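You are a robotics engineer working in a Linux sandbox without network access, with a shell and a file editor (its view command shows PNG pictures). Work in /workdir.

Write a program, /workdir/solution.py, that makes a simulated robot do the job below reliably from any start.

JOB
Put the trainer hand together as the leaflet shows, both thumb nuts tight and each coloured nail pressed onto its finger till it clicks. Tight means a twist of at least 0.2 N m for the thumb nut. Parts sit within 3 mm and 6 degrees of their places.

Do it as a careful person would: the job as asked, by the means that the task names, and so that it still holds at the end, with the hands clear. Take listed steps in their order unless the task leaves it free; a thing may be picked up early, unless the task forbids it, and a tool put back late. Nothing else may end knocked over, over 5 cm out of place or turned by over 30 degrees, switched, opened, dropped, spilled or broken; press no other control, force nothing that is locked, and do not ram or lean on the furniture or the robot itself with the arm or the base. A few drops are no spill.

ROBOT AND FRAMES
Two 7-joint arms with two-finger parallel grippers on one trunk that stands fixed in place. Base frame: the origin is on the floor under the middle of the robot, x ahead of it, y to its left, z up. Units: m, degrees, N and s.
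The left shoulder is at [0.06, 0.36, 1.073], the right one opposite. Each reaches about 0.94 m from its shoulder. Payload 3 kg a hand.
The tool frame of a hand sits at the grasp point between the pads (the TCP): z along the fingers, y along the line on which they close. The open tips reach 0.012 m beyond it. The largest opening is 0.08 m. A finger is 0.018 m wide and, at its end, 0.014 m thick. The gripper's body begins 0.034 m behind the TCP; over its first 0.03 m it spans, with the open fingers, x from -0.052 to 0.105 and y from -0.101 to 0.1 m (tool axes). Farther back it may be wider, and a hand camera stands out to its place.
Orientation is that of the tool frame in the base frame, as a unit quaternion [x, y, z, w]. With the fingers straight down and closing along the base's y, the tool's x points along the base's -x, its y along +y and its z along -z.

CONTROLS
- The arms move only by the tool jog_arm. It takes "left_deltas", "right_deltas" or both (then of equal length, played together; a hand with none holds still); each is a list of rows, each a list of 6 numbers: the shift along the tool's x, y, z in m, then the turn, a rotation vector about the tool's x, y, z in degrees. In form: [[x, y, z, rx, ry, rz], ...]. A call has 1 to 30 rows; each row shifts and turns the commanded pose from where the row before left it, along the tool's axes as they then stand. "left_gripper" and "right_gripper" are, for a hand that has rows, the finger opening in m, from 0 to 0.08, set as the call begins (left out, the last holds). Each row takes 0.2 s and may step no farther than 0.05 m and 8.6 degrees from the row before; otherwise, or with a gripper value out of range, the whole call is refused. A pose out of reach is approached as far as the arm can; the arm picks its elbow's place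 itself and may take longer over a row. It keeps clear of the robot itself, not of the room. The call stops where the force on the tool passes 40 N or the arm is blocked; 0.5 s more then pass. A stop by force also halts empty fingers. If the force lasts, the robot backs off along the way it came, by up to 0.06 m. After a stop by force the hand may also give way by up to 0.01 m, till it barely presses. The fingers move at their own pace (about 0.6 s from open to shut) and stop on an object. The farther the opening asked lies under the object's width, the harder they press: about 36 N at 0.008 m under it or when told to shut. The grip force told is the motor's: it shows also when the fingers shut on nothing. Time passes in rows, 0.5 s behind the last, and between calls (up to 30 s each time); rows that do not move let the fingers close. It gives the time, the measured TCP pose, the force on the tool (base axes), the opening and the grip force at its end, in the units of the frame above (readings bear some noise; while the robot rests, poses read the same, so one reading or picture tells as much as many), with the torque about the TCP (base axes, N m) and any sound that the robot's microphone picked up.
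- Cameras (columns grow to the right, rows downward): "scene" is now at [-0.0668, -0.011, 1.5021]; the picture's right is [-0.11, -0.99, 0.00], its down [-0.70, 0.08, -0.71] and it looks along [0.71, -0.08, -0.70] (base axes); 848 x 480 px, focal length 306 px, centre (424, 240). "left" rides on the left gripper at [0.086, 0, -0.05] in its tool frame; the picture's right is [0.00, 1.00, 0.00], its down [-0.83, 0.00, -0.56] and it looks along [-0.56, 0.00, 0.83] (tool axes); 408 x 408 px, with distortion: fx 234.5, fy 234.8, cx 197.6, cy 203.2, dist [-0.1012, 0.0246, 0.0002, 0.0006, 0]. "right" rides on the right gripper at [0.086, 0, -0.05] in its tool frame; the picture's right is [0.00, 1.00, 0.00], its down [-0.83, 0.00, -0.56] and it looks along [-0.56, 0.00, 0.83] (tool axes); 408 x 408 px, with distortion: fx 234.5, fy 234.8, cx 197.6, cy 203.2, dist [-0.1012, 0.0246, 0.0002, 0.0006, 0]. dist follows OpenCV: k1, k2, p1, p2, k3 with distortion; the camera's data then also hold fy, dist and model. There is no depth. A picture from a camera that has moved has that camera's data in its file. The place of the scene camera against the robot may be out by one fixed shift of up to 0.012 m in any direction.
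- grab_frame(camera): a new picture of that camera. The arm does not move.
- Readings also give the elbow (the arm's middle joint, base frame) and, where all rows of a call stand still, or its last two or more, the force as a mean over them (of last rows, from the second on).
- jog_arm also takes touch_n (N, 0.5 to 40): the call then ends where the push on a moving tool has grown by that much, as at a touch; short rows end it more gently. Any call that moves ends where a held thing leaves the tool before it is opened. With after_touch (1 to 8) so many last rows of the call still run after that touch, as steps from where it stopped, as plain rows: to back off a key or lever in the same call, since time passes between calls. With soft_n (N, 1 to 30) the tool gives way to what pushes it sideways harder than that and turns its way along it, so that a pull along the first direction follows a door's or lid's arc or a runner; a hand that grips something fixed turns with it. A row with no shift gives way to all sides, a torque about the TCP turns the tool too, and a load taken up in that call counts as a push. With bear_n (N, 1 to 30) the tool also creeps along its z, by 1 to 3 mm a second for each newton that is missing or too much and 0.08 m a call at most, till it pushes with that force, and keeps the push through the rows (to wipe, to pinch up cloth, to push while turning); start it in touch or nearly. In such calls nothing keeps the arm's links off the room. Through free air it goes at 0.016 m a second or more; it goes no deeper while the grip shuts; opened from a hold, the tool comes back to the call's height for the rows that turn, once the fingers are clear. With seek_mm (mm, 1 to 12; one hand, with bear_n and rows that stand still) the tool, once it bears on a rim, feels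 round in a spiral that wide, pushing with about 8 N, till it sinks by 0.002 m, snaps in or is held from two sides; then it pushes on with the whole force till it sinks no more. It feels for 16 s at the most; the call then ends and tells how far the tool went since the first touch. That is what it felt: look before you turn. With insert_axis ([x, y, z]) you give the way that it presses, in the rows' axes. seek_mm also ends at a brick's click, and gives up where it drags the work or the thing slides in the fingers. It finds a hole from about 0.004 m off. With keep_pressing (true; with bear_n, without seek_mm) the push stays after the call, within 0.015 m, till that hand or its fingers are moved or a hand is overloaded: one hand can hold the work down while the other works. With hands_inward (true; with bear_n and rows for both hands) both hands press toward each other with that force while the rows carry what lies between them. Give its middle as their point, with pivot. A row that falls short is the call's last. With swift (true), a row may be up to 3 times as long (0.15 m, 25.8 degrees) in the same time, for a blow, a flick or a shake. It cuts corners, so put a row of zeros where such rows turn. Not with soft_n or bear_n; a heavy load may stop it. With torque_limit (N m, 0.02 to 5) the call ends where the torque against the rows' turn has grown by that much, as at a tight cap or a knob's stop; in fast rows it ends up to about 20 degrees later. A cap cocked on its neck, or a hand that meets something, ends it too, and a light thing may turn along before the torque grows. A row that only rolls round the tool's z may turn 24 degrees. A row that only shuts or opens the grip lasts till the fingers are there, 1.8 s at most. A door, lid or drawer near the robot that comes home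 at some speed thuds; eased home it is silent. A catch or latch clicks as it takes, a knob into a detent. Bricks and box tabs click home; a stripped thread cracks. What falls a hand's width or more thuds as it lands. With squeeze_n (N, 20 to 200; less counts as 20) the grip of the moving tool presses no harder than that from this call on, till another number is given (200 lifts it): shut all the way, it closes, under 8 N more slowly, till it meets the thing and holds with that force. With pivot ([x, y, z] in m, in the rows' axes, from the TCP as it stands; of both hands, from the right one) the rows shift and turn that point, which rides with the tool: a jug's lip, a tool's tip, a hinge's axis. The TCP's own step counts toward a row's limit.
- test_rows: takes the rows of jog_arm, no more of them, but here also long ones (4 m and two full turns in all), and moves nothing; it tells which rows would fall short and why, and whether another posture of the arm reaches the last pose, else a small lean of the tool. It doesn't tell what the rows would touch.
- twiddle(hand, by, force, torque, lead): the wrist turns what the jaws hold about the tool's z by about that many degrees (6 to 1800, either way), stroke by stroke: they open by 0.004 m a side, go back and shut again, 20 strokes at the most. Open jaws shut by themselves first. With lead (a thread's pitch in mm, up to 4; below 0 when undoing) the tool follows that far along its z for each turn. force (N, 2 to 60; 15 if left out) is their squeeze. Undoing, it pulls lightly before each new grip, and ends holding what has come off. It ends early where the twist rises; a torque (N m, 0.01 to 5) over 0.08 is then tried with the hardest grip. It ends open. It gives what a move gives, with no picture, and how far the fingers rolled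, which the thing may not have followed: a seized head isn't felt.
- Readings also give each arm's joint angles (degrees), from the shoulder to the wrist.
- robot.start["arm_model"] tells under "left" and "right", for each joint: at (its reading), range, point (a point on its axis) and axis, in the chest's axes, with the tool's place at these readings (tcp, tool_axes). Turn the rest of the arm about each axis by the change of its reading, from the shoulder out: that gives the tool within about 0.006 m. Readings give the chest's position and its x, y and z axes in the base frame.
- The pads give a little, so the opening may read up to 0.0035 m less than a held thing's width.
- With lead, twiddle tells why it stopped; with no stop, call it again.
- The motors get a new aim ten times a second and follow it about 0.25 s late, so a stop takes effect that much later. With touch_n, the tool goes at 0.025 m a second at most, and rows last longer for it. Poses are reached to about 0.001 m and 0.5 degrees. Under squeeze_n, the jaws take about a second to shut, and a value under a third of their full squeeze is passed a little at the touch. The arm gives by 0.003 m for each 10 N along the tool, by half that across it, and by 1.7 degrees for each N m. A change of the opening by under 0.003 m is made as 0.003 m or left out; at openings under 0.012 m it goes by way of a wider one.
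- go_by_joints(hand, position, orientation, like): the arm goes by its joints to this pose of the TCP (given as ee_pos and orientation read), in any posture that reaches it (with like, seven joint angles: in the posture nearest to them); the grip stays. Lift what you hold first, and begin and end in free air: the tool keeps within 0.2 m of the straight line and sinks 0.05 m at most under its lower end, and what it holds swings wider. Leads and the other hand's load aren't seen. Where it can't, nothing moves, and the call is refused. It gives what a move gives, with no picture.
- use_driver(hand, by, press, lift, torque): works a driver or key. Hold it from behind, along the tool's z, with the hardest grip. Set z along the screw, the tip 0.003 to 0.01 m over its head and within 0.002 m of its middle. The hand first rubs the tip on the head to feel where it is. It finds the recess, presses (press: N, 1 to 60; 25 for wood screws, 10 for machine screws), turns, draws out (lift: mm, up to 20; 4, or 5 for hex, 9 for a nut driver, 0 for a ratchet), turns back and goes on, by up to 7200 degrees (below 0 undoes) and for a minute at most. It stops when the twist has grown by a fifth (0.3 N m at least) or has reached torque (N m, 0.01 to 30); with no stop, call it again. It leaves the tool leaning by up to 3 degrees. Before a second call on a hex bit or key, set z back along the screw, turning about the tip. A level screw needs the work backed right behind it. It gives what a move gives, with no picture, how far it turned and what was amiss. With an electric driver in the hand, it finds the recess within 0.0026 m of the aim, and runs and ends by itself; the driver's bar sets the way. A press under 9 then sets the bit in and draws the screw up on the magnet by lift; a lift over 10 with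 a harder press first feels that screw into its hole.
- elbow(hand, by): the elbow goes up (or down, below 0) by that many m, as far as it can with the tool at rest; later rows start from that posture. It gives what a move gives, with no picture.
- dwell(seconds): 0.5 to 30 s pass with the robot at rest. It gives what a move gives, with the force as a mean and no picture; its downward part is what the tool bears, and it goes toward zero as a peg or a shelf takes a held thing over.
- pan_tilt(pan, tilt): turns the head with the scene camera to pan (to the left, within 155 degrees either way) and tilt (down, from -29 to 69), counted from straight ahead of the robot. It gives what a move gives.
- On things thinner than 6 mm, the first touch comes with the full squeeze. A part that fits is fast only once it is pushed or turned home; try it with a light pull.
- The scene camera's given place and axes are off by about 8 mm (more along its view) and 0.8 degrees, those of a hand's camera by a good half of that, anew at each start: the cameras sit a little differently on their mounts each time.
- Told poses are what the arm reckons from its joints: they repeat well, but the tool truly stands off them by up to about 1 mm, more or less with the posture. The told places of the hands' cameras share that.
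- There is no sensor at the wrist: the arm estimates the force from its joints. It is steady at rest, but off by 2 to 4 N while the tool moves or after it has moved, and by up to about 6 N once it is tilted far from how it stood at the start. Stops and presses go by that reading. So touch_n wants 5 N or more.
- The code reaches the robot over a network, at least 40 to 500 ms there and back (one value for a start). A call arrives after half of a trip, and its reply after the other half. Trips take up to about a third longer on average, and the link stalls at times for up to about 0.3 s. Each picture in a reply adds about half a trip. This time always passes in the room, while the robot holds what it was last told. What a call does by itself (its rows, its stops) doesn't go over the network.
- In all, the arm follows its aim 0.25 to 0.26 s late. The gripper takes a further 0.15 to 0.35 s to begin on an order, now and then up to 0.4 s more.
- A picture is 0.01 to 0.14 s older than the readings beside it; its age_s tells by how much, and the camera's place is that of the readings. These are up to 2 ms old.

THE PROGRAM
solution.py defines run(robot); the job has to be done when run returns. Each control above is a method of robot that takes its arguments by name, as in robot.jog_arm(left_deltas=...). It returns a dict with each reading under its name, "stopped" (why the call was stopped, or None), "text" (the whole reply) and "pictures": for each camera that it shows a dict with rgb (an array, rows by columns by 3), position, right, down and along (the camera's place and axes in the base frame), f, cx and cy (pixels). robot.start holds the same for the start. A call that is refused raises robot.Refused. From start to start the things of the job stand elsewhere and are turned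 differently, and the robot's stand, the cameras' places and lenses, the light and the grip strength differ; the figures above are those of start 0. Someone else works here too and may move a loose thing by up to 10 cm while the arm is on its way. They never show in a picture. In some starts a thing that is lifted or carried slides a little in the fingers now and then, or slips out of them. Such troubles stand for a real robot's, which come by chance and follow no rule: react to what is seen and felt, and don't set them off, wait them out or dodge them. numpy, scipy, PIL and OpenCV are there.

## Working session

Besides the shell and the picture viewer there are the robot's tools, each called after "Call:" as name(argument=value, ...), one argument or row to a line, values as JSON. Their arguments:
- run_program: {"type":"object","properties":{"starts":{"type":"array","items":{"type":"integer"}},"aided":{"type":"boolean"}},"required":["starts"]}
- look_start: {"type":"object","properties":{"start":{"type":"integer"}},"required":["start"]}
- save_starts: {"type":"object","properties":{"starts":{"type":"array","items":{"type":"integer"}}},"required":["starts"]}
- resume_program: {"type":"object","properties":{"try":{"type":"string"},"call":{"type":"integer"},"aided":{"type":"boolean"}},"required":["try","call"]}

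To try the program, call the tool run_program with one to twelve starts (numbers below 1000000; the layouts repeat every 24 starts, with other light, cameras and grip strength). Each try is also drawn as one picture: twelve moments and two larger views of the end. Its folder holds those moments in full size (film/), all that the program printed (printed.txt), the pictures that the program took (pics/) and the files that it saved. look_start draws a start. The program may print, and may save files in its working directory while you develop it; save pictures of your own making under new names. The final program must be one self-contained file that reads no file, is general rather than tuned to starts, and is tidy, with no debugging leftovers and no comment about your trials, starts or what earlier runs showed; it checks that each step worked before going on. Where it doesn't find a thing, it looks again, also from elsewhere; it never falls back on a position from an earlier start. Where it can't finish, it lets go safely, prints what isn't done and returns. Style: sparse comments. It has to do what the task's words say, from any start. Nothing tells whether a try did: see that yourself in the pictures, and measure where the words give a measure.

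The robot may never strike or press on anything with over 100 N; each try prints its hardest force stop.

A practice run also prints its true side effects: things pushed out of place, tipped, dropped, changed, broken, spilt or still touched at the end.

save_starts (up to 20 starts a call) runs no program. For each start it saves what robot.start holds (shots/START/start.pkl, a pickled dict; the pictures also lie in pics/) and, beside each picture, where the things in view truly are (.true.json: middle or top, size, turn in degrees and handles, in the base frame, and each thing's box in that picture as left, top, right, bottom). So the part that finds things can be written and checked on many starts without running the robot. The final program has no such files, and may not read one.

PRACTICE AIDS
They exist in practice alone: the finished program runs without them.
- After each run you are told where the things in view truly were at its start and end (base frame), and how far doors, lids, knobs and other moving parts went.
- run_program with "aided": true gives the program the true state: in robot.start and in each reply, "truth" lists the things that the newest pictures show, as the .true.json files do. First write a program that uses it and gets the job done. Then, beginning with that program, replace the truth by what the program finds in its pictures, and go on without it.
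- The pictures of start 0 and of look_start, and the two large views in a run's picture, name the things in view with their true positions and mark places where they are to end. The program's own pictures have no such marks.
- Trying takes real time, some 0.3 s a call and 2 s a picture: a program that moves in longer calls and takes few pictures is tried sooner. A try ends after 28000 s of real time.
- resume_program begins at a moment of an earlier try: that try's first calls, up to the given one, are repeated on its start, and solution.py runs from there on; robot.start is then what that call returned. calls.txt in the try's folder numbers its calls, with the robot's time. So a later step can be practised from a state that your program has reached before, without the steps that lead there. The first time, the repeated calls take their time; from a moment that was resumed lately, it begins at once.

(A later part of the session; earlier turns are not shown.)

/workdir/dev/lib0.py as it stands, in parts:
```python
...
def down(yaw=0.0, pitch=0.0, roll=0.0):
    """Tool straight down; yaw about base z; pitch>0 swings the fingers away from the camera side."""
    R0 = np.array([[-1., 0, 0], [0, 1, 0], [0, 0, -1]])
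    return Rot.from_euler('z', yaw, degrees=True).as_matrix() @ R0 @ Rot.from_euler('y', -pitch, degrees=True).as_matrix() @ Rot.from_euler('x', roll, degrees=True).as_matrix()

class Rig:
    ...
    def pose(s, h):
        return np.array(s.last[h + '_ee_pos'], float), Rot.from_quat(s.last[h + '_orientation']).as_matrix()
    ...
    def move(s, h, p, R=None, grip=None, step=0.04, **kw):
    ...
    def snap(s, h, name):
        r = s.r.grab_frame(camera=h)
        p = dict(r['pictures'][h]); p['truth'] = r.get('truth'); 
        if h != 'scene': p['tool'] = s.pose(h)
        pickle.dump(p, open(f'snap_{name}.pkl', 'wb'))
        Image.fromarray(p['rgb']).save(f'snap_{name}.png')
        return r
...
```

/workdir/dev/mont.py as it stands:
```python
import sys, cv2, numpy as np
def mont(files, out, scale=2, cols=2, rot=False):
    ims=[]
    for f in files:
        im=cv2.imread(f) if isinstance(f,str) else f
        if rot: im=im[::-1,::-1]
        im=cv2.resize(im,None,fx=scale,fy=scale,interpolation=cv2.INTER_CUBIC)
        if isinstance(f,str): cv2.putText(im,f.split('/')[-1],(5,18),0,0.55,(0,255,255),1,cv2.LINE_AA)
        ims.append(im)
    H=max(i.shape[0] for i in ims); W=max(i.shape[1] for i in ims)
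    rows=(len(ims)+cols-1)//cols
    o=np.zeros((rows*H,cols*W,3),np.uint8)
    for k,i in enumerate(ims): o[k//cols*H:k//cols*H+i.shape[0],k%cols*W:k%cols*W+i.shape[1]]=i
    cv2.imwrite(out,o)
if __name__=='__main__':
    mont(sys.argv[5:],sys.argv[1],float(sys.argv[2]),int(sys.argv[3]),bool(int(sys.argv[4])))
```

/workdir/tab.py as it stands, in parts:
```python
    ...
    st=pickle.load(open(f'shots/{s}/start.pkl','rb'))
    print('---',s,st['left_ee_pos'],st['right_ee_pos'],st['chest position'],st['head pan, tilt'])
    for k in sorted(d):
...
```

```bash
cd /workdir; R=runs/005_start0; head -c 5500 $R/printed.txt | cut -c1-420 | sed 's/pics \[\]//'
```

```text
left 0.8 0.6979 every row is in reach
left 0.82 0.7167 every row is in reach
left 0.84 0.7356 left hand would fall short: row 10 (row 10: the arm is stretched; short by 0.019 m and 0.0 degrees; no clear posture reaches the last pose from here; it does with the tool turned by [0.0, -30.0, 0.0] degrees about the base axes)
left 0.86 0.7546 left hand would fall short: row 9, 10 (row 9: the arm is stretched; short by 0.005 m and 0.0 degrees; no clear posture reaches the last pose from here)
left 0.88 0.7736 left hand would fall short: row 9, 10 (row 9: the arm is stretched; short by 0.024 m and 0.0 degrees; no clear posture reaches the last pose from here)
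right 0.8 0.656 every row is in reach
right 0.82 0.6759 every row is in reach
right 0.84 0.6958 every row is in reach
right 0.86 0.7157 every row is in reach
right 0.88 0.7356 right hand would fall short: row 13 (row 13: the arm is stretched; short by 0.018 m and 0.0 degrees; no clear posture reaches the last pose from here; it does with the tool turned by [0.0, -30.0, 0.0] degrees about the base axes)
dict_keys(['stopped', 'text', 'right hand would fall short', 'truth', 'pictures'])
left to [ 0.7005 -0.04    0.9252] err [0.  0.6 0.8] ang 0.28 F [-0.3, -0.2, 0.6] gap 0.08 t 4.3 
left to [ 0.7315 -0.0161  0.8921] err [-0.  -1.  -0.1] ang 0.46 F [-0.2, -2.2, -0.9] gap 0.08 t 7.3 
left to [ 0.7535 -0.0034  0.8921] err [ 0.2 -0.6 -0.8] ang 0.36 F [0.2, 0.2, -0.2] gap 0.08 t 9.5 
left to [ 0.702  -0.0611  0.8825] err [-0.   0.5  0.8] ang 0.46 F [-1.1, -1.6, -1.0] gap 0.08 t 13.1 
left to [ 0.6983 -0.0175  0.8585] err [-0.3  0.1  0.5] ang 0.47 F [1.0, -0.8, -1.1] gap 0.08 t 15.3 
left to [0.7235 0.0035 0.8639] err [-0.5 -0.4 -0.7] ang 0.21 F [-0.6, -0.9, -0.2] gap 0.08 t 17.1 
skip L6 [ 0.751 -0.037  0.851] 0.71
skip L7 [0.862 0.13  0.839] 0.747
left to [0.8442 0.1411 0.8451] err [0.7 1.3 1.2] ang 0.23 F [-0.4, -1.7, 0.6] gap 0.08 t 19.9 
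skip L9 [0.844 0.119 0.845] 0.711
left to [0.8206 0.13   0.8374] err [ 0.4 -0.8  0.6] ang 0.4 F [0.1, -0.7, -2.2] gap 0.08 t 22.0 
skip L11 [0.862 0.21  0.839] 0.729
left to [0.8442 0.2211 0.8451] err [-1.1  0.  -1.1] ang 0.63 F [0.4, -2.4, -1.9] gap 0.08 t 24.1 
left to [0.8442 0.1989 0.8451] err [ 0.8  1.  -0.3] ang 0.45 F [1.6, -1.8, -1.6] gap 0.08 t 26.9 
left to [0.8206 0.21   0.8374] err [-0.3 -2.   0.6] ang 0.33 F [-2.3, -2.1, -0.9] gap 0.08 t 28.9 
skip L15 [0.862 0.31  0.839] 0.717
left to [0.8442 0.3211 0.8451] err [ 0.7  1.8 -1. ] ang 0.33 F [0.6, 0.6, 0.1] gap 0.08 t 31.1 
left to [0.8442 0.2989 0.8451] err [-0.1 -1.1  0.6] ang 0.26 F [-0.1, -1.1, -1.2] gap 0.08 t 34.0 
left to [0.8206 0.31   0.8374] err [-0.3 -0.7  0.8] ang 0.49 F [1.1, -0.3, 0.0] gap 0.08 t 35.9 
left to [0.7486 0.314  0.817 ] err [-0.1  1.6 -1.2] ang 0.39 F [1.3, 2.1, 2.2] gap 0.08 t 38.5 
left to [0.7153 0.3135 0.8262] err [ 0.5 -0.5  1.2] ang 0.4 F [2.2, 0.9, 1.0] gap 0.08 t 41.3 
left to [0.7096 0.3046 0.8253] err [-1.   0.9 -1.6] ang 0.56 F [-0.2, 0.5, -0.8] gap 0.08 t 46.3 
left to [0.6903 0.314  0.8298] err [0.2 0.7 0.8] ang 0.37 F [0.0, 0.1, -1.3] gap 0.08 t 49.1 
skip L23 [0.758 0.145 0.812] 0.732
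left to [0.7243 0.1445 0.8212] err [-0.2 -0.1 -0.9] ang 0.3 F [-1.0, -1.8, 0.3] gap 0.08 t 51.7 
left to [0.7186 0.1356 0.8203] err [ 0.   0.1 -0.1] ang 0.45 F [0.0, 1.3, -1.5] gap 0.08 t 56.0 
left to [0.6993 0.145  0.8248] err [ 0.2 -0.7  0.9] ang 0.67 F [-0.1, -2.3, 0.0] gap 0.08 t 58.6 
left to [0.6  0.3  0.95] err [ 0.5 -0.1 -1.7] ang 0.56 F [0.2, 1.5, -1.8] gap 0.08 t 60.8 
right to [ 0.6  -0.25  0.95] err [-0.5  0.4  0.3] ang 0.16 F [-2.0, 0.7, 0.1] gap 0.08 t 62.4 
right to [ 0.7005 -0.04    0.9252] err [-0.1 -0.4  0.4] ang 0.18 F [-0.5, 1.3, -1.2] gap 0.08 t 64.3 
right to [ 0.7315 -0.0639  0.8921] err [-0.2  0.9  0.3] ang 0.29 F [1.0, 1.1, 0.1] gap 0.08 t 66.5 
right to [ 0.7535 -0.0766  0.8921] err [ 0.3 -0.3 -0.2] ang 0.56 F [-1.7, 1.0, 0.3] gap 0.08 t 68.5 
right to [ 0.7235 -0.0835  0.8639] err [ 0.1 -0.1 -0.7] ang 0.63 F [-0.6, -0.7, -1.2] gap 0.08 t 70.7 
right to [ 0.7573 -0.041   0.851 ] err [0.1 0.6 0.7] ang 0.28 F [-1.5, 1.0, 0.3] gap 0.08 t 72.9 
right to [ 0.7  -0.25  0.9 ] err [-0.2 -1.1  0.4] ang 0.34 F [-0.7, 1.3, 1.5] gap 0.08 t 75.2 
skip R5 [ 0.819 -0.28   0.823] 0.748
right to [ 0.7923 -0.2929  0.8205] err [ 0.3  0.6 -1.1] ang 0.2 F [-1.0, 1.0, 0.8] gap 0.08 t 78.1 
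right to [ 0.7817 -0.273   0.8283] err [ 0.2 -0.1  0.5] ang 0.43 F [-0.5, 1.5, 0.4] gap 0.08 t 80.6 
right to [ 0.7817 -0.287   0.8283] err [-0.3 -0.6  0.1] ang 0.34 F [-0.2, 0.9, -0.8] gap 0.08 t 83.6 
right to [ 0.7912 -0.273   0.8215] err [-0.   0.4 -0.6] ang 0.27 F [-0.9, -0.5, 0.3] gap 0.08 t 86.0 
skip R10 [ 0.819 -0.38   0.823] 0.744
right to [ 0.7923 -0.3929  0.8205] err [-0.9 -0.7 -0.1] ang 0.41 F [-0.2, -1.1, -0.1] gap 0.08 t 91.2 
right to [ 0.7817 -0.373   0.8283] err [0.1 0.4 0.5] ang 0.48 F [0.0, 1.4, -1.6] gap 0.08 t 93.4 
right to [ 0.7817 -0.387   0.8283] err [ 0.1  1.1 -1.2] ang 0.39 F [0.4, 0.7, -1.5] gap 0.08 t 97.1 
right to [ 0.7912 -0.373   0.8215] err [-0.1 -1.2  1.3] ang 0.12 F [-1.9, 1.8, -2.2] gap 0.08 t 100.2 
right to [ 0.6807 -0.2982  0.8219] err [-0.1  0.3 -0.7] ang 0.18 F [1.0, -0.1, -0.5] gap 0.08 t 102.1 
right to [ 0.7154 -0.3     0.8102] err [ 0.1 -0.1
```

View /workdir/runs/005_start0/film.png

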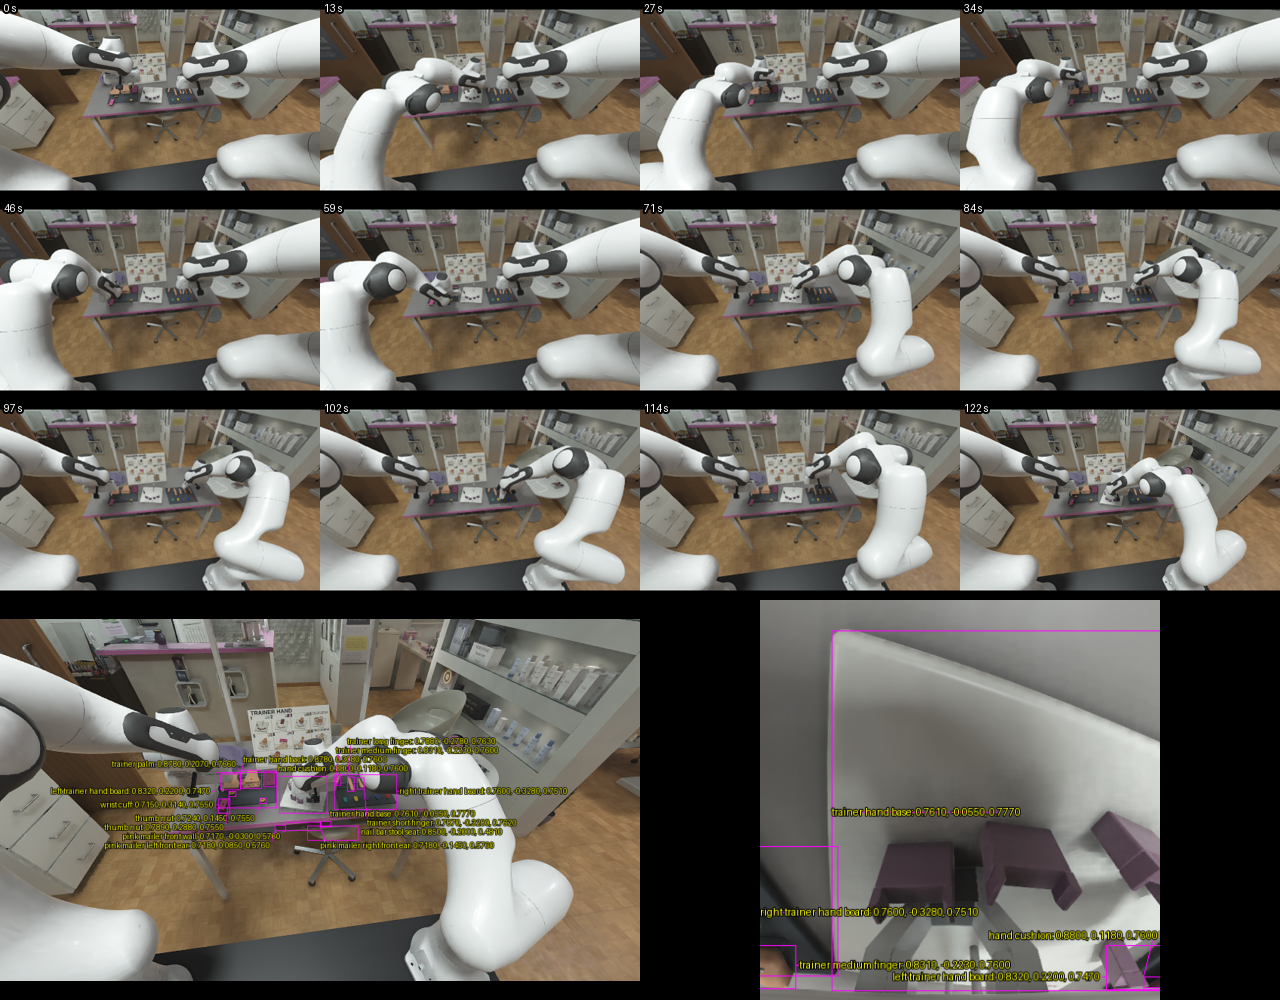

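```bash
cd /workdir; R=runs/005_start0; python3 dev/mont.py pics/a.png 1.3 3 1 $R/snap_{L4,L5,R2,L10,L12,L13,L17,L21,L24}.png;  python3 dev/mont.py pics/b.png 1.3 3 1 $R/snap_{R6,R7,R11,R14,R15,R17}.png
```

```text
(no output)
```

View /workdir/pics/a.png

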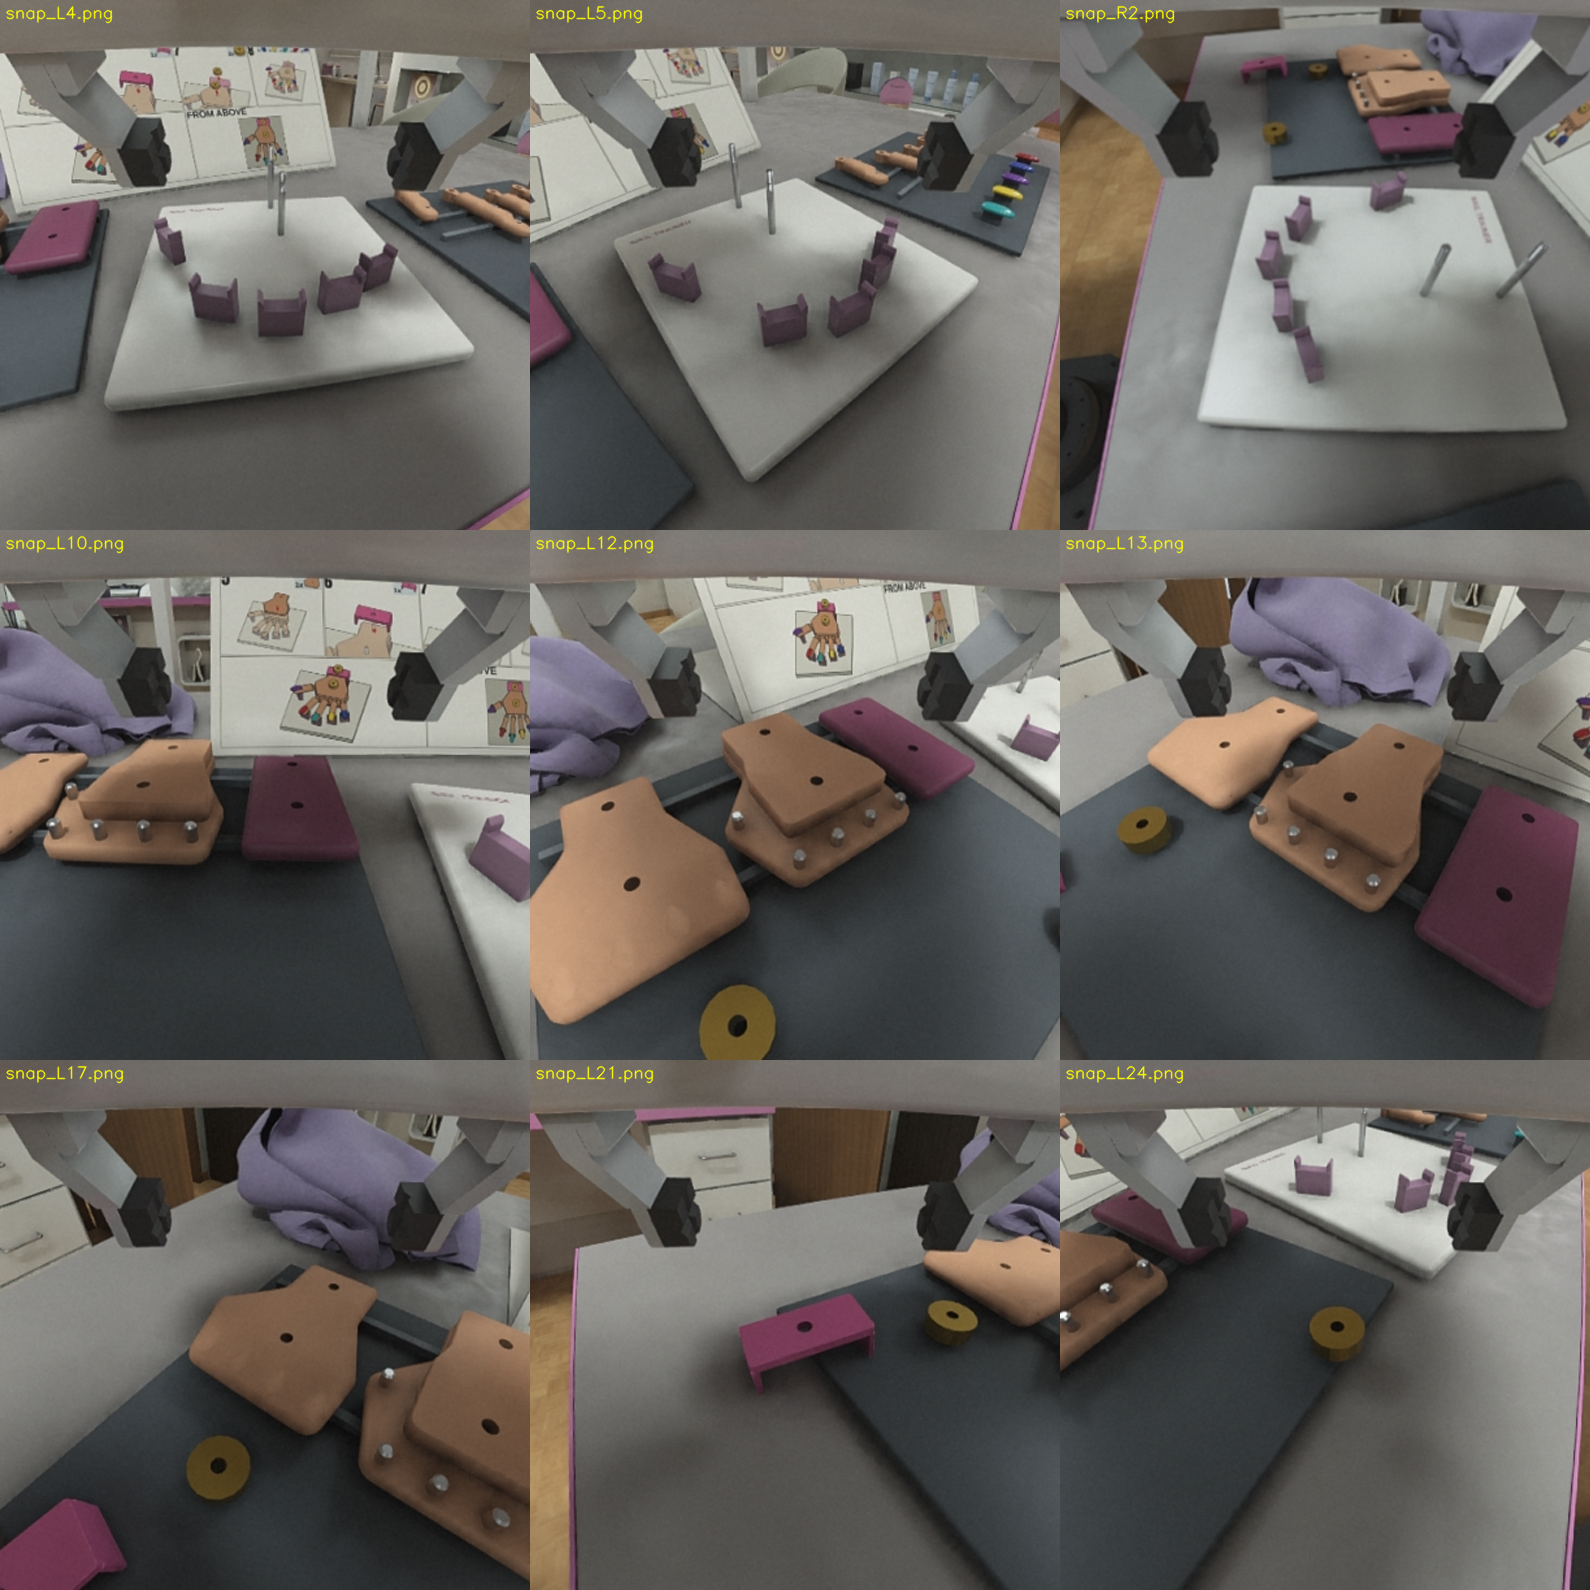

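View /workdir/pics/b.png

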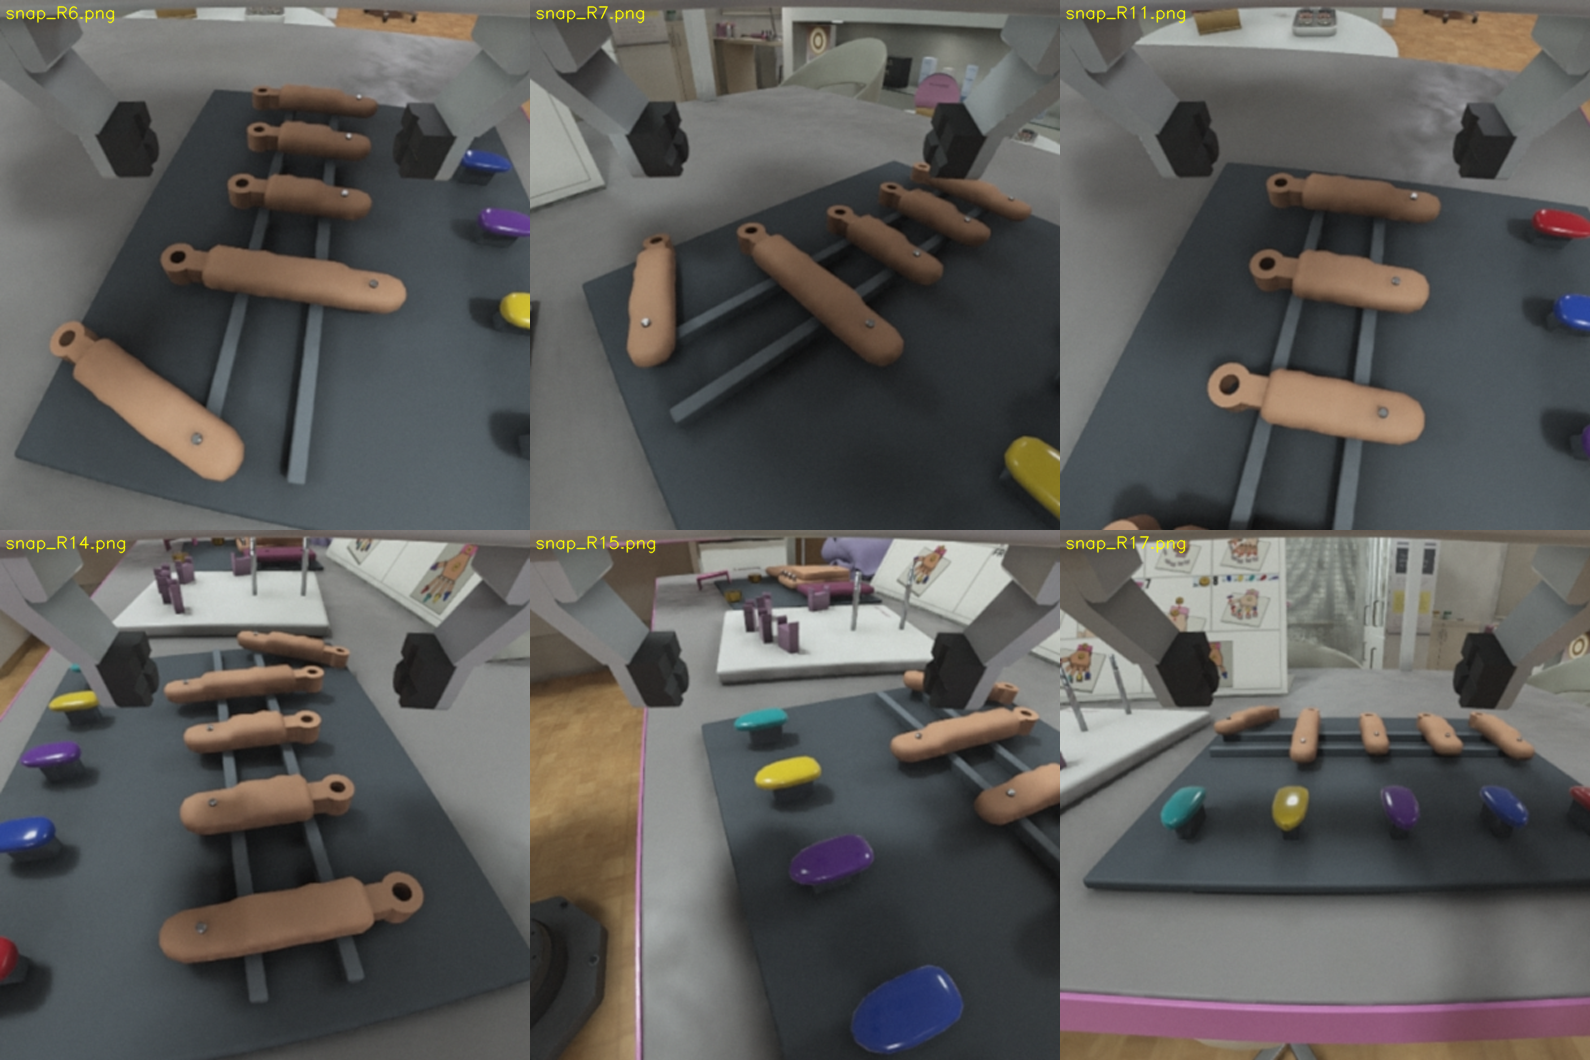

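```bash
cd /workdir; cat > dev/geo.py <<'E'
import numpy as np, cv2, pickle, glob, json
from scipy.spatial.transform import Rotation as Rot
from scipy.optimize import least_squares
from scipy.sparse import lil_matrix
def load(f):
    p=pickle.load(open(f,'rb')); p['name']=f.split('snap_')[-1][:-4]
    R=np.stack([p['right'],p['down'],p['along']],1); u,s,vt=np.linalg.svd(R); p['R0']=u@vt; p['t0']=np.array(p['position'],float)
    p['R']=p['R0']; p['t']=p['t0']; return p
def proj(p,P,R=None,t=None):
    R=p['R'] if R is None else R; t=p['t'] if t is None else t
    Q=(np.asarray(P)-t)@R; x=Q[...,0]/Q[...,2]; y=Q[...,1]/Q[...,2]
    k1,k2,p1,p2,k3=p['dist']; r2=np.minimum(x*x+y*y,4); k=1+k1*r2+k2*r2*r2
    return np.stack([p['f']*(x*k+2*p1*x*y+p2*(r2+2*x*x))+p['cx'],p['fy']*(y*k+p1*(r2+2*y*y)+2*p2*x*y)+p['cy']],-1)
def norm(p,uv):
    K=np.array([[p['f'],0,p['cx']],[0,p['fy'],p['cy']],[0,0,1]])
    n=cv2.undistortPointsIter(np.asarray(uv,float).reshape(-1,1,2),K,np.array(p['dist']),None,None,(3,30,1e-9)).reshape(-1,2)
    return np.c_[n,np.ones(len(n))]
def rect(p,T,xr,yr,z,res=0.00025):
    xs=np.arange(xr[0],xr[1],res); ys=np.arange(yr[1],yr[0],-res); X,Y=np.meshgrid(xs,ys)
    P=np.stack([X,Y,X*0+z],-1)@T[0].T+T[1]; uv=proj(p,P).astype('f4')
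    return cv2.remap(p['rgb'],uv[...,0],uv[...,1],cv2.INTER_CUBIC)[...,::-1].copy()
def grid(im,xr,yr,res=0.00025,step=0.01):
    im=im.copy(); o=im.copy()
    for x in np.arange(np.ceil(xr[0]/step)*step,xr[1],step):
        c=int(round((x-xr[0])/res)); cv2.line(o,(c,0),(c,im.shape[0]),(0,255,0),1); cv2.putText(im,str(int(round(x*1000))),(c-8,10),0,0.33,(0,255,255),1); cv2.putText(o,str(int(round(x*1000))),(c-8,10),0,0.33,(0,255,255),1)
    for y in np.arange(np.ceil(yr[0]/step)*step,yr[1],step):
        c=int(round((yr[1]-y)/res)); cv2.line(o,(0,c),(im.shape[1],c),(0,255,0),1); cv2.putText(im,str(int(round(y*1000))),(0,c+3),0,0.33,(0,255,255),1); cv2.putText(o,str(int(round(y*1000))),(0,c+3),0,0.33,(0,255,255),1)
    return cv2.addWeighted(im,0.75,o,0.25,0)
def ba(views,cams):
    sift=cv2.SIFT_create(contrastThreshold=0.015); F=[]
    for p in views:
        g=cv2.cvtColor(p['rgb'],cv2.COLOR_RGB2GRAY); k,d=sift.detectAndCompute(g,None)
        uv=np.array([q.pt for q in k])-0.25; F.append((uv,d,norm(p,uv)))
    M=[]
    for i in range(len(views)):
        for j in range(i):
            m=cv2.BFMatcher().knnMatch(F[i][1],F[j][1],k=2); m=[(a.queryIdx,a.trainIdx) for a,b in m if a.distance<0.7*b.distance]
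            for a,b in m:
                if np.linalg.norm(F[i][0][a]-F[j][0][b])>3: M.append((i,j,*F[i][2][a],*F[j][2][b]))
    M=np.array(M); I=M[:,0].astype(int); J=M[:,1].astype(int); cams=np.array(cams); n=len(views); nc=cams.max()+1
    R0=np.array([p['R0'] for p in views]); t0=np.array([p['t0'] for p in views])
    def poses(x):
        m=x[:6*nc].reshape(nc,6)[cams]; e=x[6*nc:].reshape(n,6) if len(x)>6*nc else 0*m
        m=m+e; return R0@Rot.from_rotvec(m[:,3:]).as_matrix(), t0+np.einsum('nij,nj->ni',R0,m[:,:3])
    def res(x,sel):
        R,t=poses(x); a=np.einsum('nij,nj->ni',R[I[sel]],M[sel,2:5]); b=np.einsum('nij,nj->ni',R[J[sel]],M[sel,5:8]); d=t[J[sel]]-t[I[sel]]
        r=np.einsum('ni,ni->n',np.cross(a,b),d)/np.sqrt((np.cross(a,d)**2).sum(1)+(np.cross(b,d)**2).sum(1))*234
        pr=x[:6*nc]/np.tile([.004]*3+[.01]*3,nc)*0.3
        if len(x)>6*nc: pr=np.r_[pr,x[6*nc:]/np.tile([.0004]*3+[.001]*3,n)*0.3]
        return np.r_[r,pr]
    x=np.zeros(6*nc); sel=np.ones(len(M),bool)
    for th in (12,4,2,1.2):
        sel=np.abs(res(x,np.ones(len(M),bool))[:len(M)])<th
        x=least_squares(res,x,args=(sel,),loss='cauchy',f_scale=th/3,x_scale=0.001).x
    print('matches',sel.sum(),'rms',res(x,sel).std(),np.round(x*1000,2))
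    x=np.r_[x,np.zeros(6*n)]
    x=least_squares(res,x,args=(sel,),loss='soft_l1',f_scale=0.4,x_scale=0.001,max_nfev=15).x
    print('rms',res(x,sel).std(),np.round(x[:6*nc]*1000,2),'per view',np.round(x[6*nc:].reshape(n,6).std(0)*1000,2))
    R,t=poses(x)
    for k,p in enumerate(views): p['R']=R[k]; p['t']=t[k]
E
cat > dev/m1.py <<'E'
from geo import *
V=[load(f) for f in sorted(glob.glob('../runs/005_start0/snap_[LR]*.pkl'))]
ba(V,[int(p['name'][0]=='R') for p in V])
pickle.dump({p['name']:p for p in V},open('v5.pkl','wb'))
for p in V[:3]+V[-3:]:
    tp,tR=p['tool']; print(p['name'],np.round(tR.T@(p['t0']-tp)*1000,1),np.round(Rot.from_matrix(tR.T@p['R0']).as_rotvec(degrees=True),2))
E
cd dev; time python3 m1.py
```

```text
matches 3669 rms 0.36427682596376826 [  2.87   3.81  -8.41   3.44  -5.84 -15.86   1.6    3.92   2.18   5.
   8.63  -9.16]
rms 0.2953506609534431 [  2.47   3.68  -8.75   2.01  -6.55 -13.87   1.18   3.49   1.52   4.31
   8.58  -8.05] per view [0.27 0.23 0.28 0.66 0.73 0.91]
L0 [ 84.7   0.4 -50.3] [-26.83 -26.85  87.07]
L1 [ 84.2   0.3 -50.6] [-26.75 -26.79  87.07]
L10 [ 85.    0.6 -50.4] [-26.5  -26.82  86.98]
R7 [ 86.   -1.  -49.5] [-26.88 -26.8   87.15]
R8 [ 86.6  -1.5 -49.5] [-26.74 -26.86  87.2 ]
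R9 [ 86.3  -0.9 -49.7] [-26.8  -26.86  87.16]
real	0m7.927s
user	0m12.708s
sys	0m0.529s
```

```bash
cd /workdir/dev; cat > m2.py <<'E'
from geo import *
from mont import mont
V=pickle.load(open('v5.pkl','rb'))
for h in 'LR':
    a=np.array([np.r_[p['tool'][1].T@(p['t0']-p['tool'][0])*1000,Rot.from_matrix(p['tool'][1].T@p['R0']).as_rotvec(degrees=True)] for n,p in V.items() if n[0]==h]); print(h,a.mean(0).round(2),a.std(0).round(2))
def T(x,y,z,yaw): return Rot.from_euler('z',yaw,degrees=True).as_matrix(),np.array([x,y,z])
def show(name,t,xr,yr,z,res=0.00025): return grid(rect(V[name],t,xr,yr,z,res),xr,yr,res)
B=T(.79,-.049,.74,-101); xr=(-.11,.11); yr=(-.12,.12)
mont([show('R4',B,xr,yr,0.012,0.0003),show('R2',B,xr,yr,0.033,0.0003)],'../pics/a.png',1,2)
P=T(.878,.207,.755,-90);xr=(-.06,.06); yr=(-.065,.065)
mont([show('L12',P,xr,yr,0.021),show('L13',P,xr,yr,0.008),show('L13',T(.88,.118,.755,-90),xr,yr,0.01),show('L16',T(.878,.308,.755,-90),xr,yr,0.008),show('L17',T(.878,.308,.755,-90),xr,yr,0.008),show('L19',T(.715,.314,.748,169),xr,yr,0.017)],'../pics/b.png',1,3)
E
python3 m2.py
```

```text
L [ 84.58   0.47 -50.41 -26.77 -26.8   87.06] [0.31 0.44 0.4  0.1  0.09 0.1 ]
R [ 86.33  -1.   -49.62 -26.82 -26.8   87.08] [0.24 0.25 0.19 0.05 0.05 0.09]
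```

View /workdir/pics/a.png

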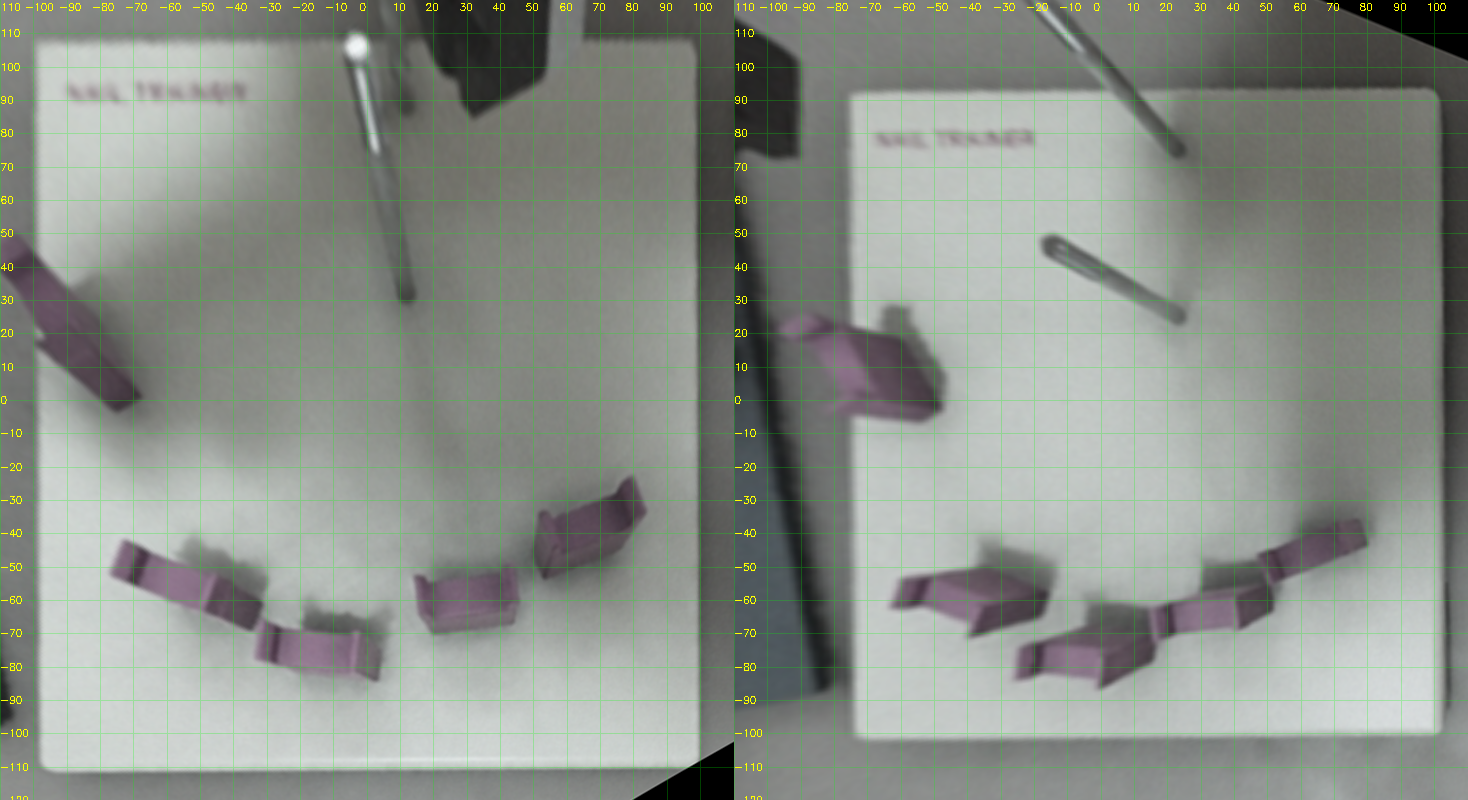

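View /workdir/pics/b.png

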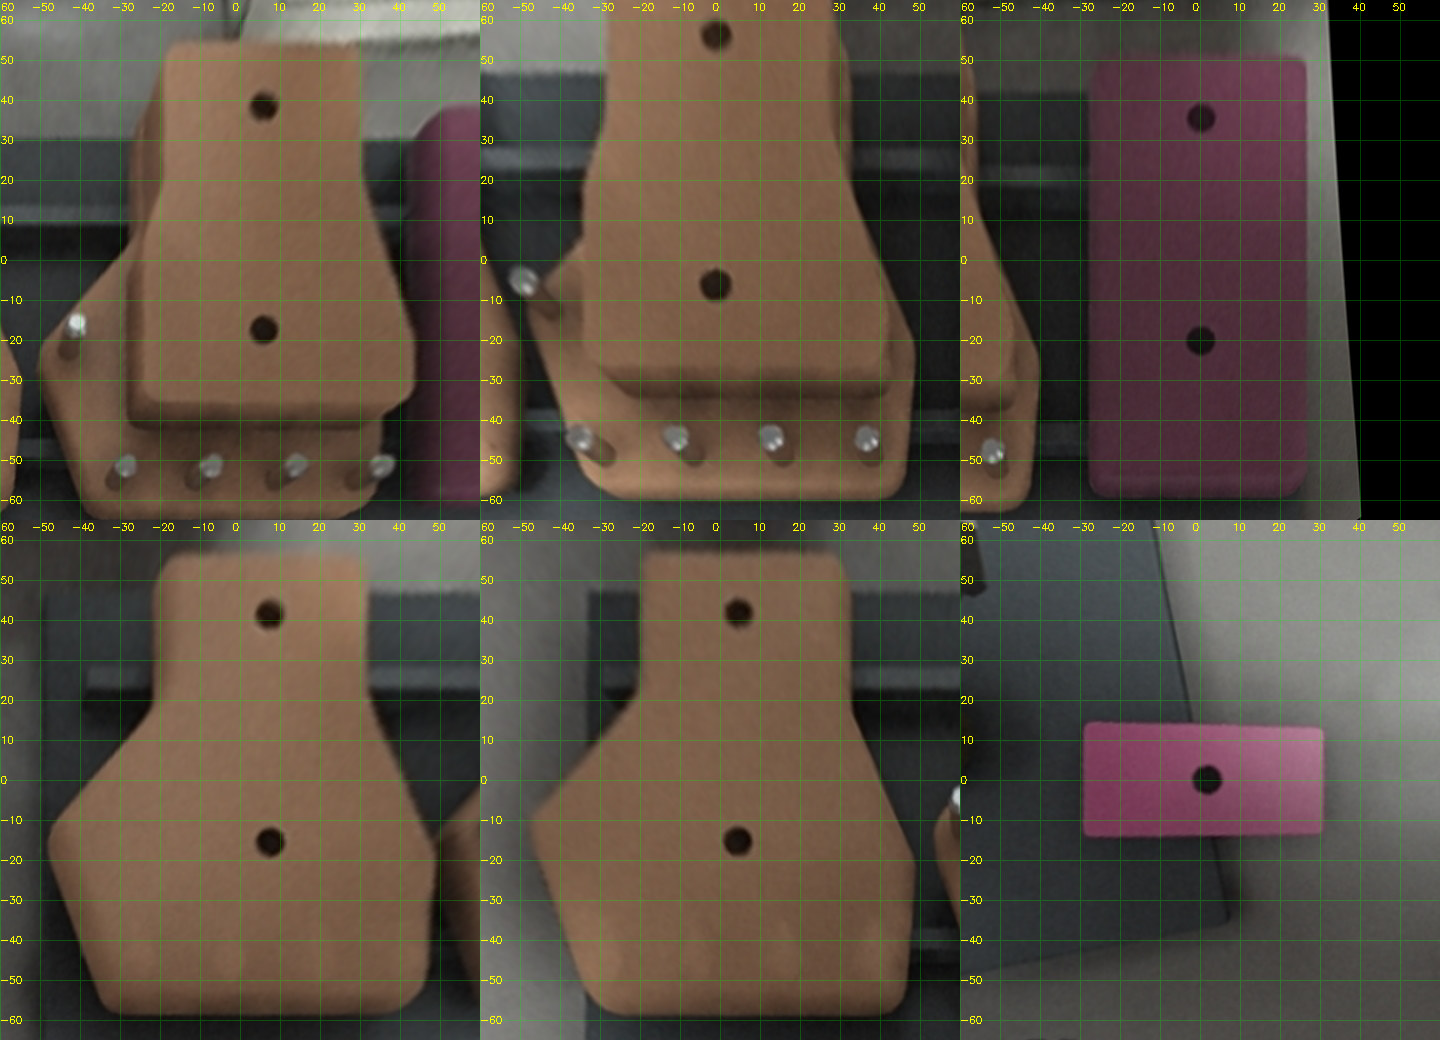

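```bash
cd /workdir; cat > dev/e3.py <<'E'
def aim(cam, target, up=(0, 0, 1)):
    """tool pose whose camera sits at cam and looks at target, picture's down toward up"""
    a = np.array(target, float) - cam; a /= np.linalg.norm(a)
    d = np.array(up, float) - a * (a @ up); d /= np.linalg.norm(d)
    C = np.stack([np.cross(d, a), d, a], 1)
    M = np.array([[0, -0.827, -0.562], [1, 0, 0], [0, -0.562, 0.827]])
    R = Rot.from_matrix(C @ M.T).as_matrix()
    return np.array(cam) - R @ [0.086, 0, -0.05], R

def run(robot):
    g = Rig(robot); h = 'right'
    g.move(h, [0.68, -0.2, 0.85], down())
    np.set_printoptions(suppress=True, precision=2, linewidth=150)
    p0, R0 = g.pose(h); acc = np.zeros(3)
    for d in [[0,0,0]]*3 + [[.3,0,0]]*4 + [[-.3,0,0]]*4 + [[0,.5,0]]*3+[[0,-.5,0]]*3 + [[0,0,5]]*3 + [[0,0,-15]] + [[0,0,0]]*2 + [[20,0,0],[-20,0,0],[0,20,0],[0,-20,0]]:
        g.last = robot.jog_arm(right_deltas=[list(np.array(d) / 1000.) + [0, 0, 0]]); acc += d
        p, R = g.pose(h); print(d, R0.T @ (p - p0) * 1000 - acc, Rot.from_matrix(R0.T @ R).as_rotvec(degrees=True), g.last['right_force'], g.last['time_s'])
    for k in range(3):
        g.last = robot.dwell(seconds=1); p, R = g.pose(h); print('dwell', R0.T @ (p - p0) * 1000 - acc, Rot.from_matrix(R0.T @ R).as_rotvec(degrees=True), g.last['right_force'])
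    def show(tag, poses, grip=None):
        for k, (yaw, pitch) in enumerate(poses):
            g.move(h, [0.62, -0.07, 0.95], down(yaw, pitch), grip=grip)
            r = g.snap('left', f'{tag}{k}')
            pickle.dump(g.pose(h), open(f'tool_{tag}{k}.pkl', 'wb'))
    g.move('left', [0.6, 0.25, 0.98], down())
    g.move('left', *aim(np.array([0.62, 0.17, 0.96]), [0.62, -0.07, 0.98]))
    show('grip', [(0, 0), (90, 0), (-90, 0)], 0.08)
    show('shut', [(-90, 0), (0, 0)], 0.02)
    for w in (0.0, 0.018, 0.03, 0.055):
        g.move(h, g.pose(h)[0], grip=w); g.last = robot.dwell(seconds=0.5); g.snap(h, f'own{int(w*1000)}')
    g.move('left', *aim(np.array([0.62, 0.095, 0.94]), [0.62, -0.07, 0.945]))
    for tag, P, z in (('fin', [0.788, -0.278], 0.7685), ('nail', [0.678, -0.28], 0.772)):
        g.move(h, P + [0.86], down(1), grip=0.035)
        g.move(h, P + [z], down(1)); g.move(h, P + [z], down(1))
        r = g.move(h, P + [z], down(1), grip=0.0); g.last = robot.dwell(seconds=0.5); print(g.last['right_finger_gap'], g.last['right_grasp_force'])
        g.move(h, P + [0.9], down(1)); g.snap(h, tag + 'own')
        show(tag, [(0, 0), (90, 0), (90, 60)])
        g.snap(h, tag + 'own2')
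        g.move(h, P + [0.9], down(1))
        g.move(h, P + [z + 0.001], down(1)); g.move(h, P + [z + 0.001], down(1), grip=0.035); g.move(h, P + [0.86], down(1))
E
cat dev/lib0.py dev/e3.py > solution.py
```

```text
(no output)
```

Call:
run_program(
  starts=[0],
  aided=true,
)

```text
start 0: the program ran to its end; ended at 93 s after 92 calls; force stops 0; side effects: none; picture: runs/006_start0/film.png
truly, at the start (base frame, m): trainer hand base middle [0.79, -0.049, 0.777], turned -101.0 degrees; hand cushion middle [0.88, 0.118, 0.76], turned -90.0 degrees; trainer palm middle [0.878, 0.207, 0.766], turned -90.0 degrees; trainer hand back middle [0.878, 0.308, 0.76], turned -90.0 degrees; wrist cuff middle [0.715, 0.314, 0.755], turned 169.0 degrees; trainer thumb middle [0.788, -0.378, 0.762], turned -89.0 degrees; trainer medium finger middle [0.831, -0.223, 0.76], turned -110.0 degrees; trainer long finger middle [0.788, -0.278, 0.763], turned -89.0 degrees; trainer medium finger middle [0.789, -0.428, 0.763], turned -89.0 degrees; trainer short finger middle [0.787, -0.328, 0.762], turned -89.0 degrees; thumb nut middle [0.724, 0.145, 0.755], turned -45.0 degrees; thumb nut middle [0.789, 0.288, 0.755], turned 94.0 degrees; purple trainer nail middle [0.679, -0.33, 0.763], turned -89.0 degrees; red trainer nail middle [0.68, -0.43, 0.763], turned -89.0 degrees; teal trainer nail middle [0.678, -0.23, 0.763], turned -89.0 degrees; yellow trainer nail middle [0.678, -0.28, 0.763], turned -89.0 degrees
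truly, at the end (base frame, m): trainer hand base middle [0.79, -0.049, 0.777], turned -101.0 degrees; trainer palm middle [0.878, 0.207, 0.766], turned -90.0 degrees; trainer hand back middle [0.878, 0.308, 0.76], turned -90.0 degrees; wrist cuff middle [0.715, 0.314, 0.755], turned 169.0 degrees; trainer thumb middle [0.788, -0.378, 0.762], turned -89.0 degrees; trainer medium finger middle [0.831, -0.223, 0.76], turned -110.0 degrees; trainer long finger middle [0.788, -0.278, 0.763], turned -89.0 degrees; trainer medium finger middle [0.789, -0.428, 0.763], turned -89.0 degrees; trainer short finger middle [0.787, -0.328, 0.762], turned -89.0 degrees; thumb nut middle [0.724, 0.145, 0.755], turned -45.0 degrees; thumb nut middle [0.789, 0.288, 0.755], turned 94.0 degrees; purple trainer nail middle [0.679, -0.33, 0.763], turned -89.0 degrees; red trainer nail middle [0.68, -0.43, 0.763], turned -89.0 degrees; teal trainer nail middle [0.678, -0.23, 0.763], turned -89.0 degrees; yellow trainer nail middle [0.678, -0.28, 0.763], turned -89.0 degrees; blue trainer nail middle [0.68, -0.38, 0.763], turned -89.0 degrees
.6] gap 0.035 t 65.3 pics []
right to [ 0.79 -0.28  0.77] err [-166.2  202.4  178.5] ang 85.0 F [0.7, -6.1, -4.5] gap 0.035 t 66.2 pics []
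right to [ 0.79 -0.28  0.77] err [-166.2  202.4  178.5] ang 85.0 F [0.4, -6.3, -4.5] gap 0.035 t 67.1 pics []
right to [ 0.79 -0.28  0.77] err [-166.7  202.2  178.5] ang 85.09 F [1.3, -7.6, -5.0] gap 0.0 t 68.4 pics []
0.0 27.8
right to [ 0.79 -0.28  0.9 ] err [-166.7  202.2   46.9] ang 85.09 F [1.4, -7.7, -4.9] gap 0.0 t 70.4 pics []
right to [ 0.62 -0.07  0.95] err [ 1.3 -5.8 -3.1] ang 84.09 F [1.2, -7.7, -5.0] gap 0.0 t 71.6 pics []
right to [ 0.62 -0.07  0.95] err [ 1.3 -5.8 -3.1] ang 174.09 F [1.1, -7.8, -5.0] gap 0.0 t 72.9 pics []
right to [ 0.62 -0.07  0.95] err [ 1.3 -5.8 -3.1] ang 174.96 F [1.4, -7.6, -4.8] gap 0.0 t 74.1 pics []
right to [ 0.79 -0.28  0.9 ] err [-166.7  202.2   46.9] ang 85.09 F [1.3, -7.7, -4.9] gap 0.0 t 75.6 pics []
right to [ 0.79 -0.28  0.77] err [-166.7  202.2  177.4] ang 85.09 F [1.4, -7.7, -4.8] gap 0.0 t 76.5 pics []
right to [ 0.79 -0.28  0.77] err [-166.1  202.8  177.3] ang 85.0 F [0.3, -9.6, -3.5] gap 0.035 t 77.9 pics []
right to [ 0.79 -0.28  0.86] err [-166.1  202.8   86.8] ang 85.0 F [0.3, -9.5, -3.4] gap 0.035 t 78.7 pics []
right to [ 0.68 -0.28  0.86] err [-56.1 204.8  86.8] ang 85.0 F [0.0, -9.4, -3.3] gap 0.035 t 79.6 pics []
right to [ 0.68 -0.28  0.77] err [-56.1 204.8 174.8] ang 85.0 F [0.3, -9.4, -3.5] gap 0.035 t 80.4 pics []
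right to [ 0.68 -0.28  0.77] err [-56.1 204.8 174.8] ang 85.0 F [0.4, -9.5, -3.3] gap 0.035 t 81.3 pics []
right to [ 0.68 -0.28  0.77] err [-56.5 204.1 175.1] ang 85.0 F [1.1, -7.2, -3.7] gap 0.0 t 82.7 pics []
0.0 27.9
right to [ 0.68 -0.28  0.9 ] err [-56.5 204.1  47.1] ang 85.0 F [0.9, -7.5, -3.5] gap 0.0 t 84.7 pics []
right to [ 0.62 -0.07  0.95] err [ 1.5 -5.9 -2.9] ang 84.0 F [1.0, -7.3, -3.5] gap 0.0 t 85.8 pics []
right to [ 0.62 -0.07  0.95] err [ 1.5 -5.9 -2.9] ang 174.0 F [1.1, -7.4, -3.7] gap 0.0 t 87.0 pics []
right to [ 0.62 -0.07  0.95] err [ 1.5 -5.9 -2.9] ang 174.97 F [1.1, -7.2, -3.8] gap 0.0 t 88.2 pics []
right to [ 0.68 -0.28  0.9 ] err [-56.5 204.1  47.1] ang 85.0 F [0.9, -7.4, -3.7] gap 0.0 t 89.8 pics []
right to [ 0.68 -0.28  0.77] err [-56.5 204.1 174.1] ang 85.0 F [1.0, -7.5, -3.8] gap 0.0 t 90.7 pics []
right to [ 0.68 -0.28  0.77] err [-56.6 204.4 174. ] ang 85.09 F [1.9, -9.7, -4.1] gap 0.035 t 92.0 pics []
right to [ 0.68 -0.28  0.86] err [-56.6 204.4  87. ] ang 85.09 F [1.5, -9.9, -3.8] gap 0.035 t 92.9 pics []
```

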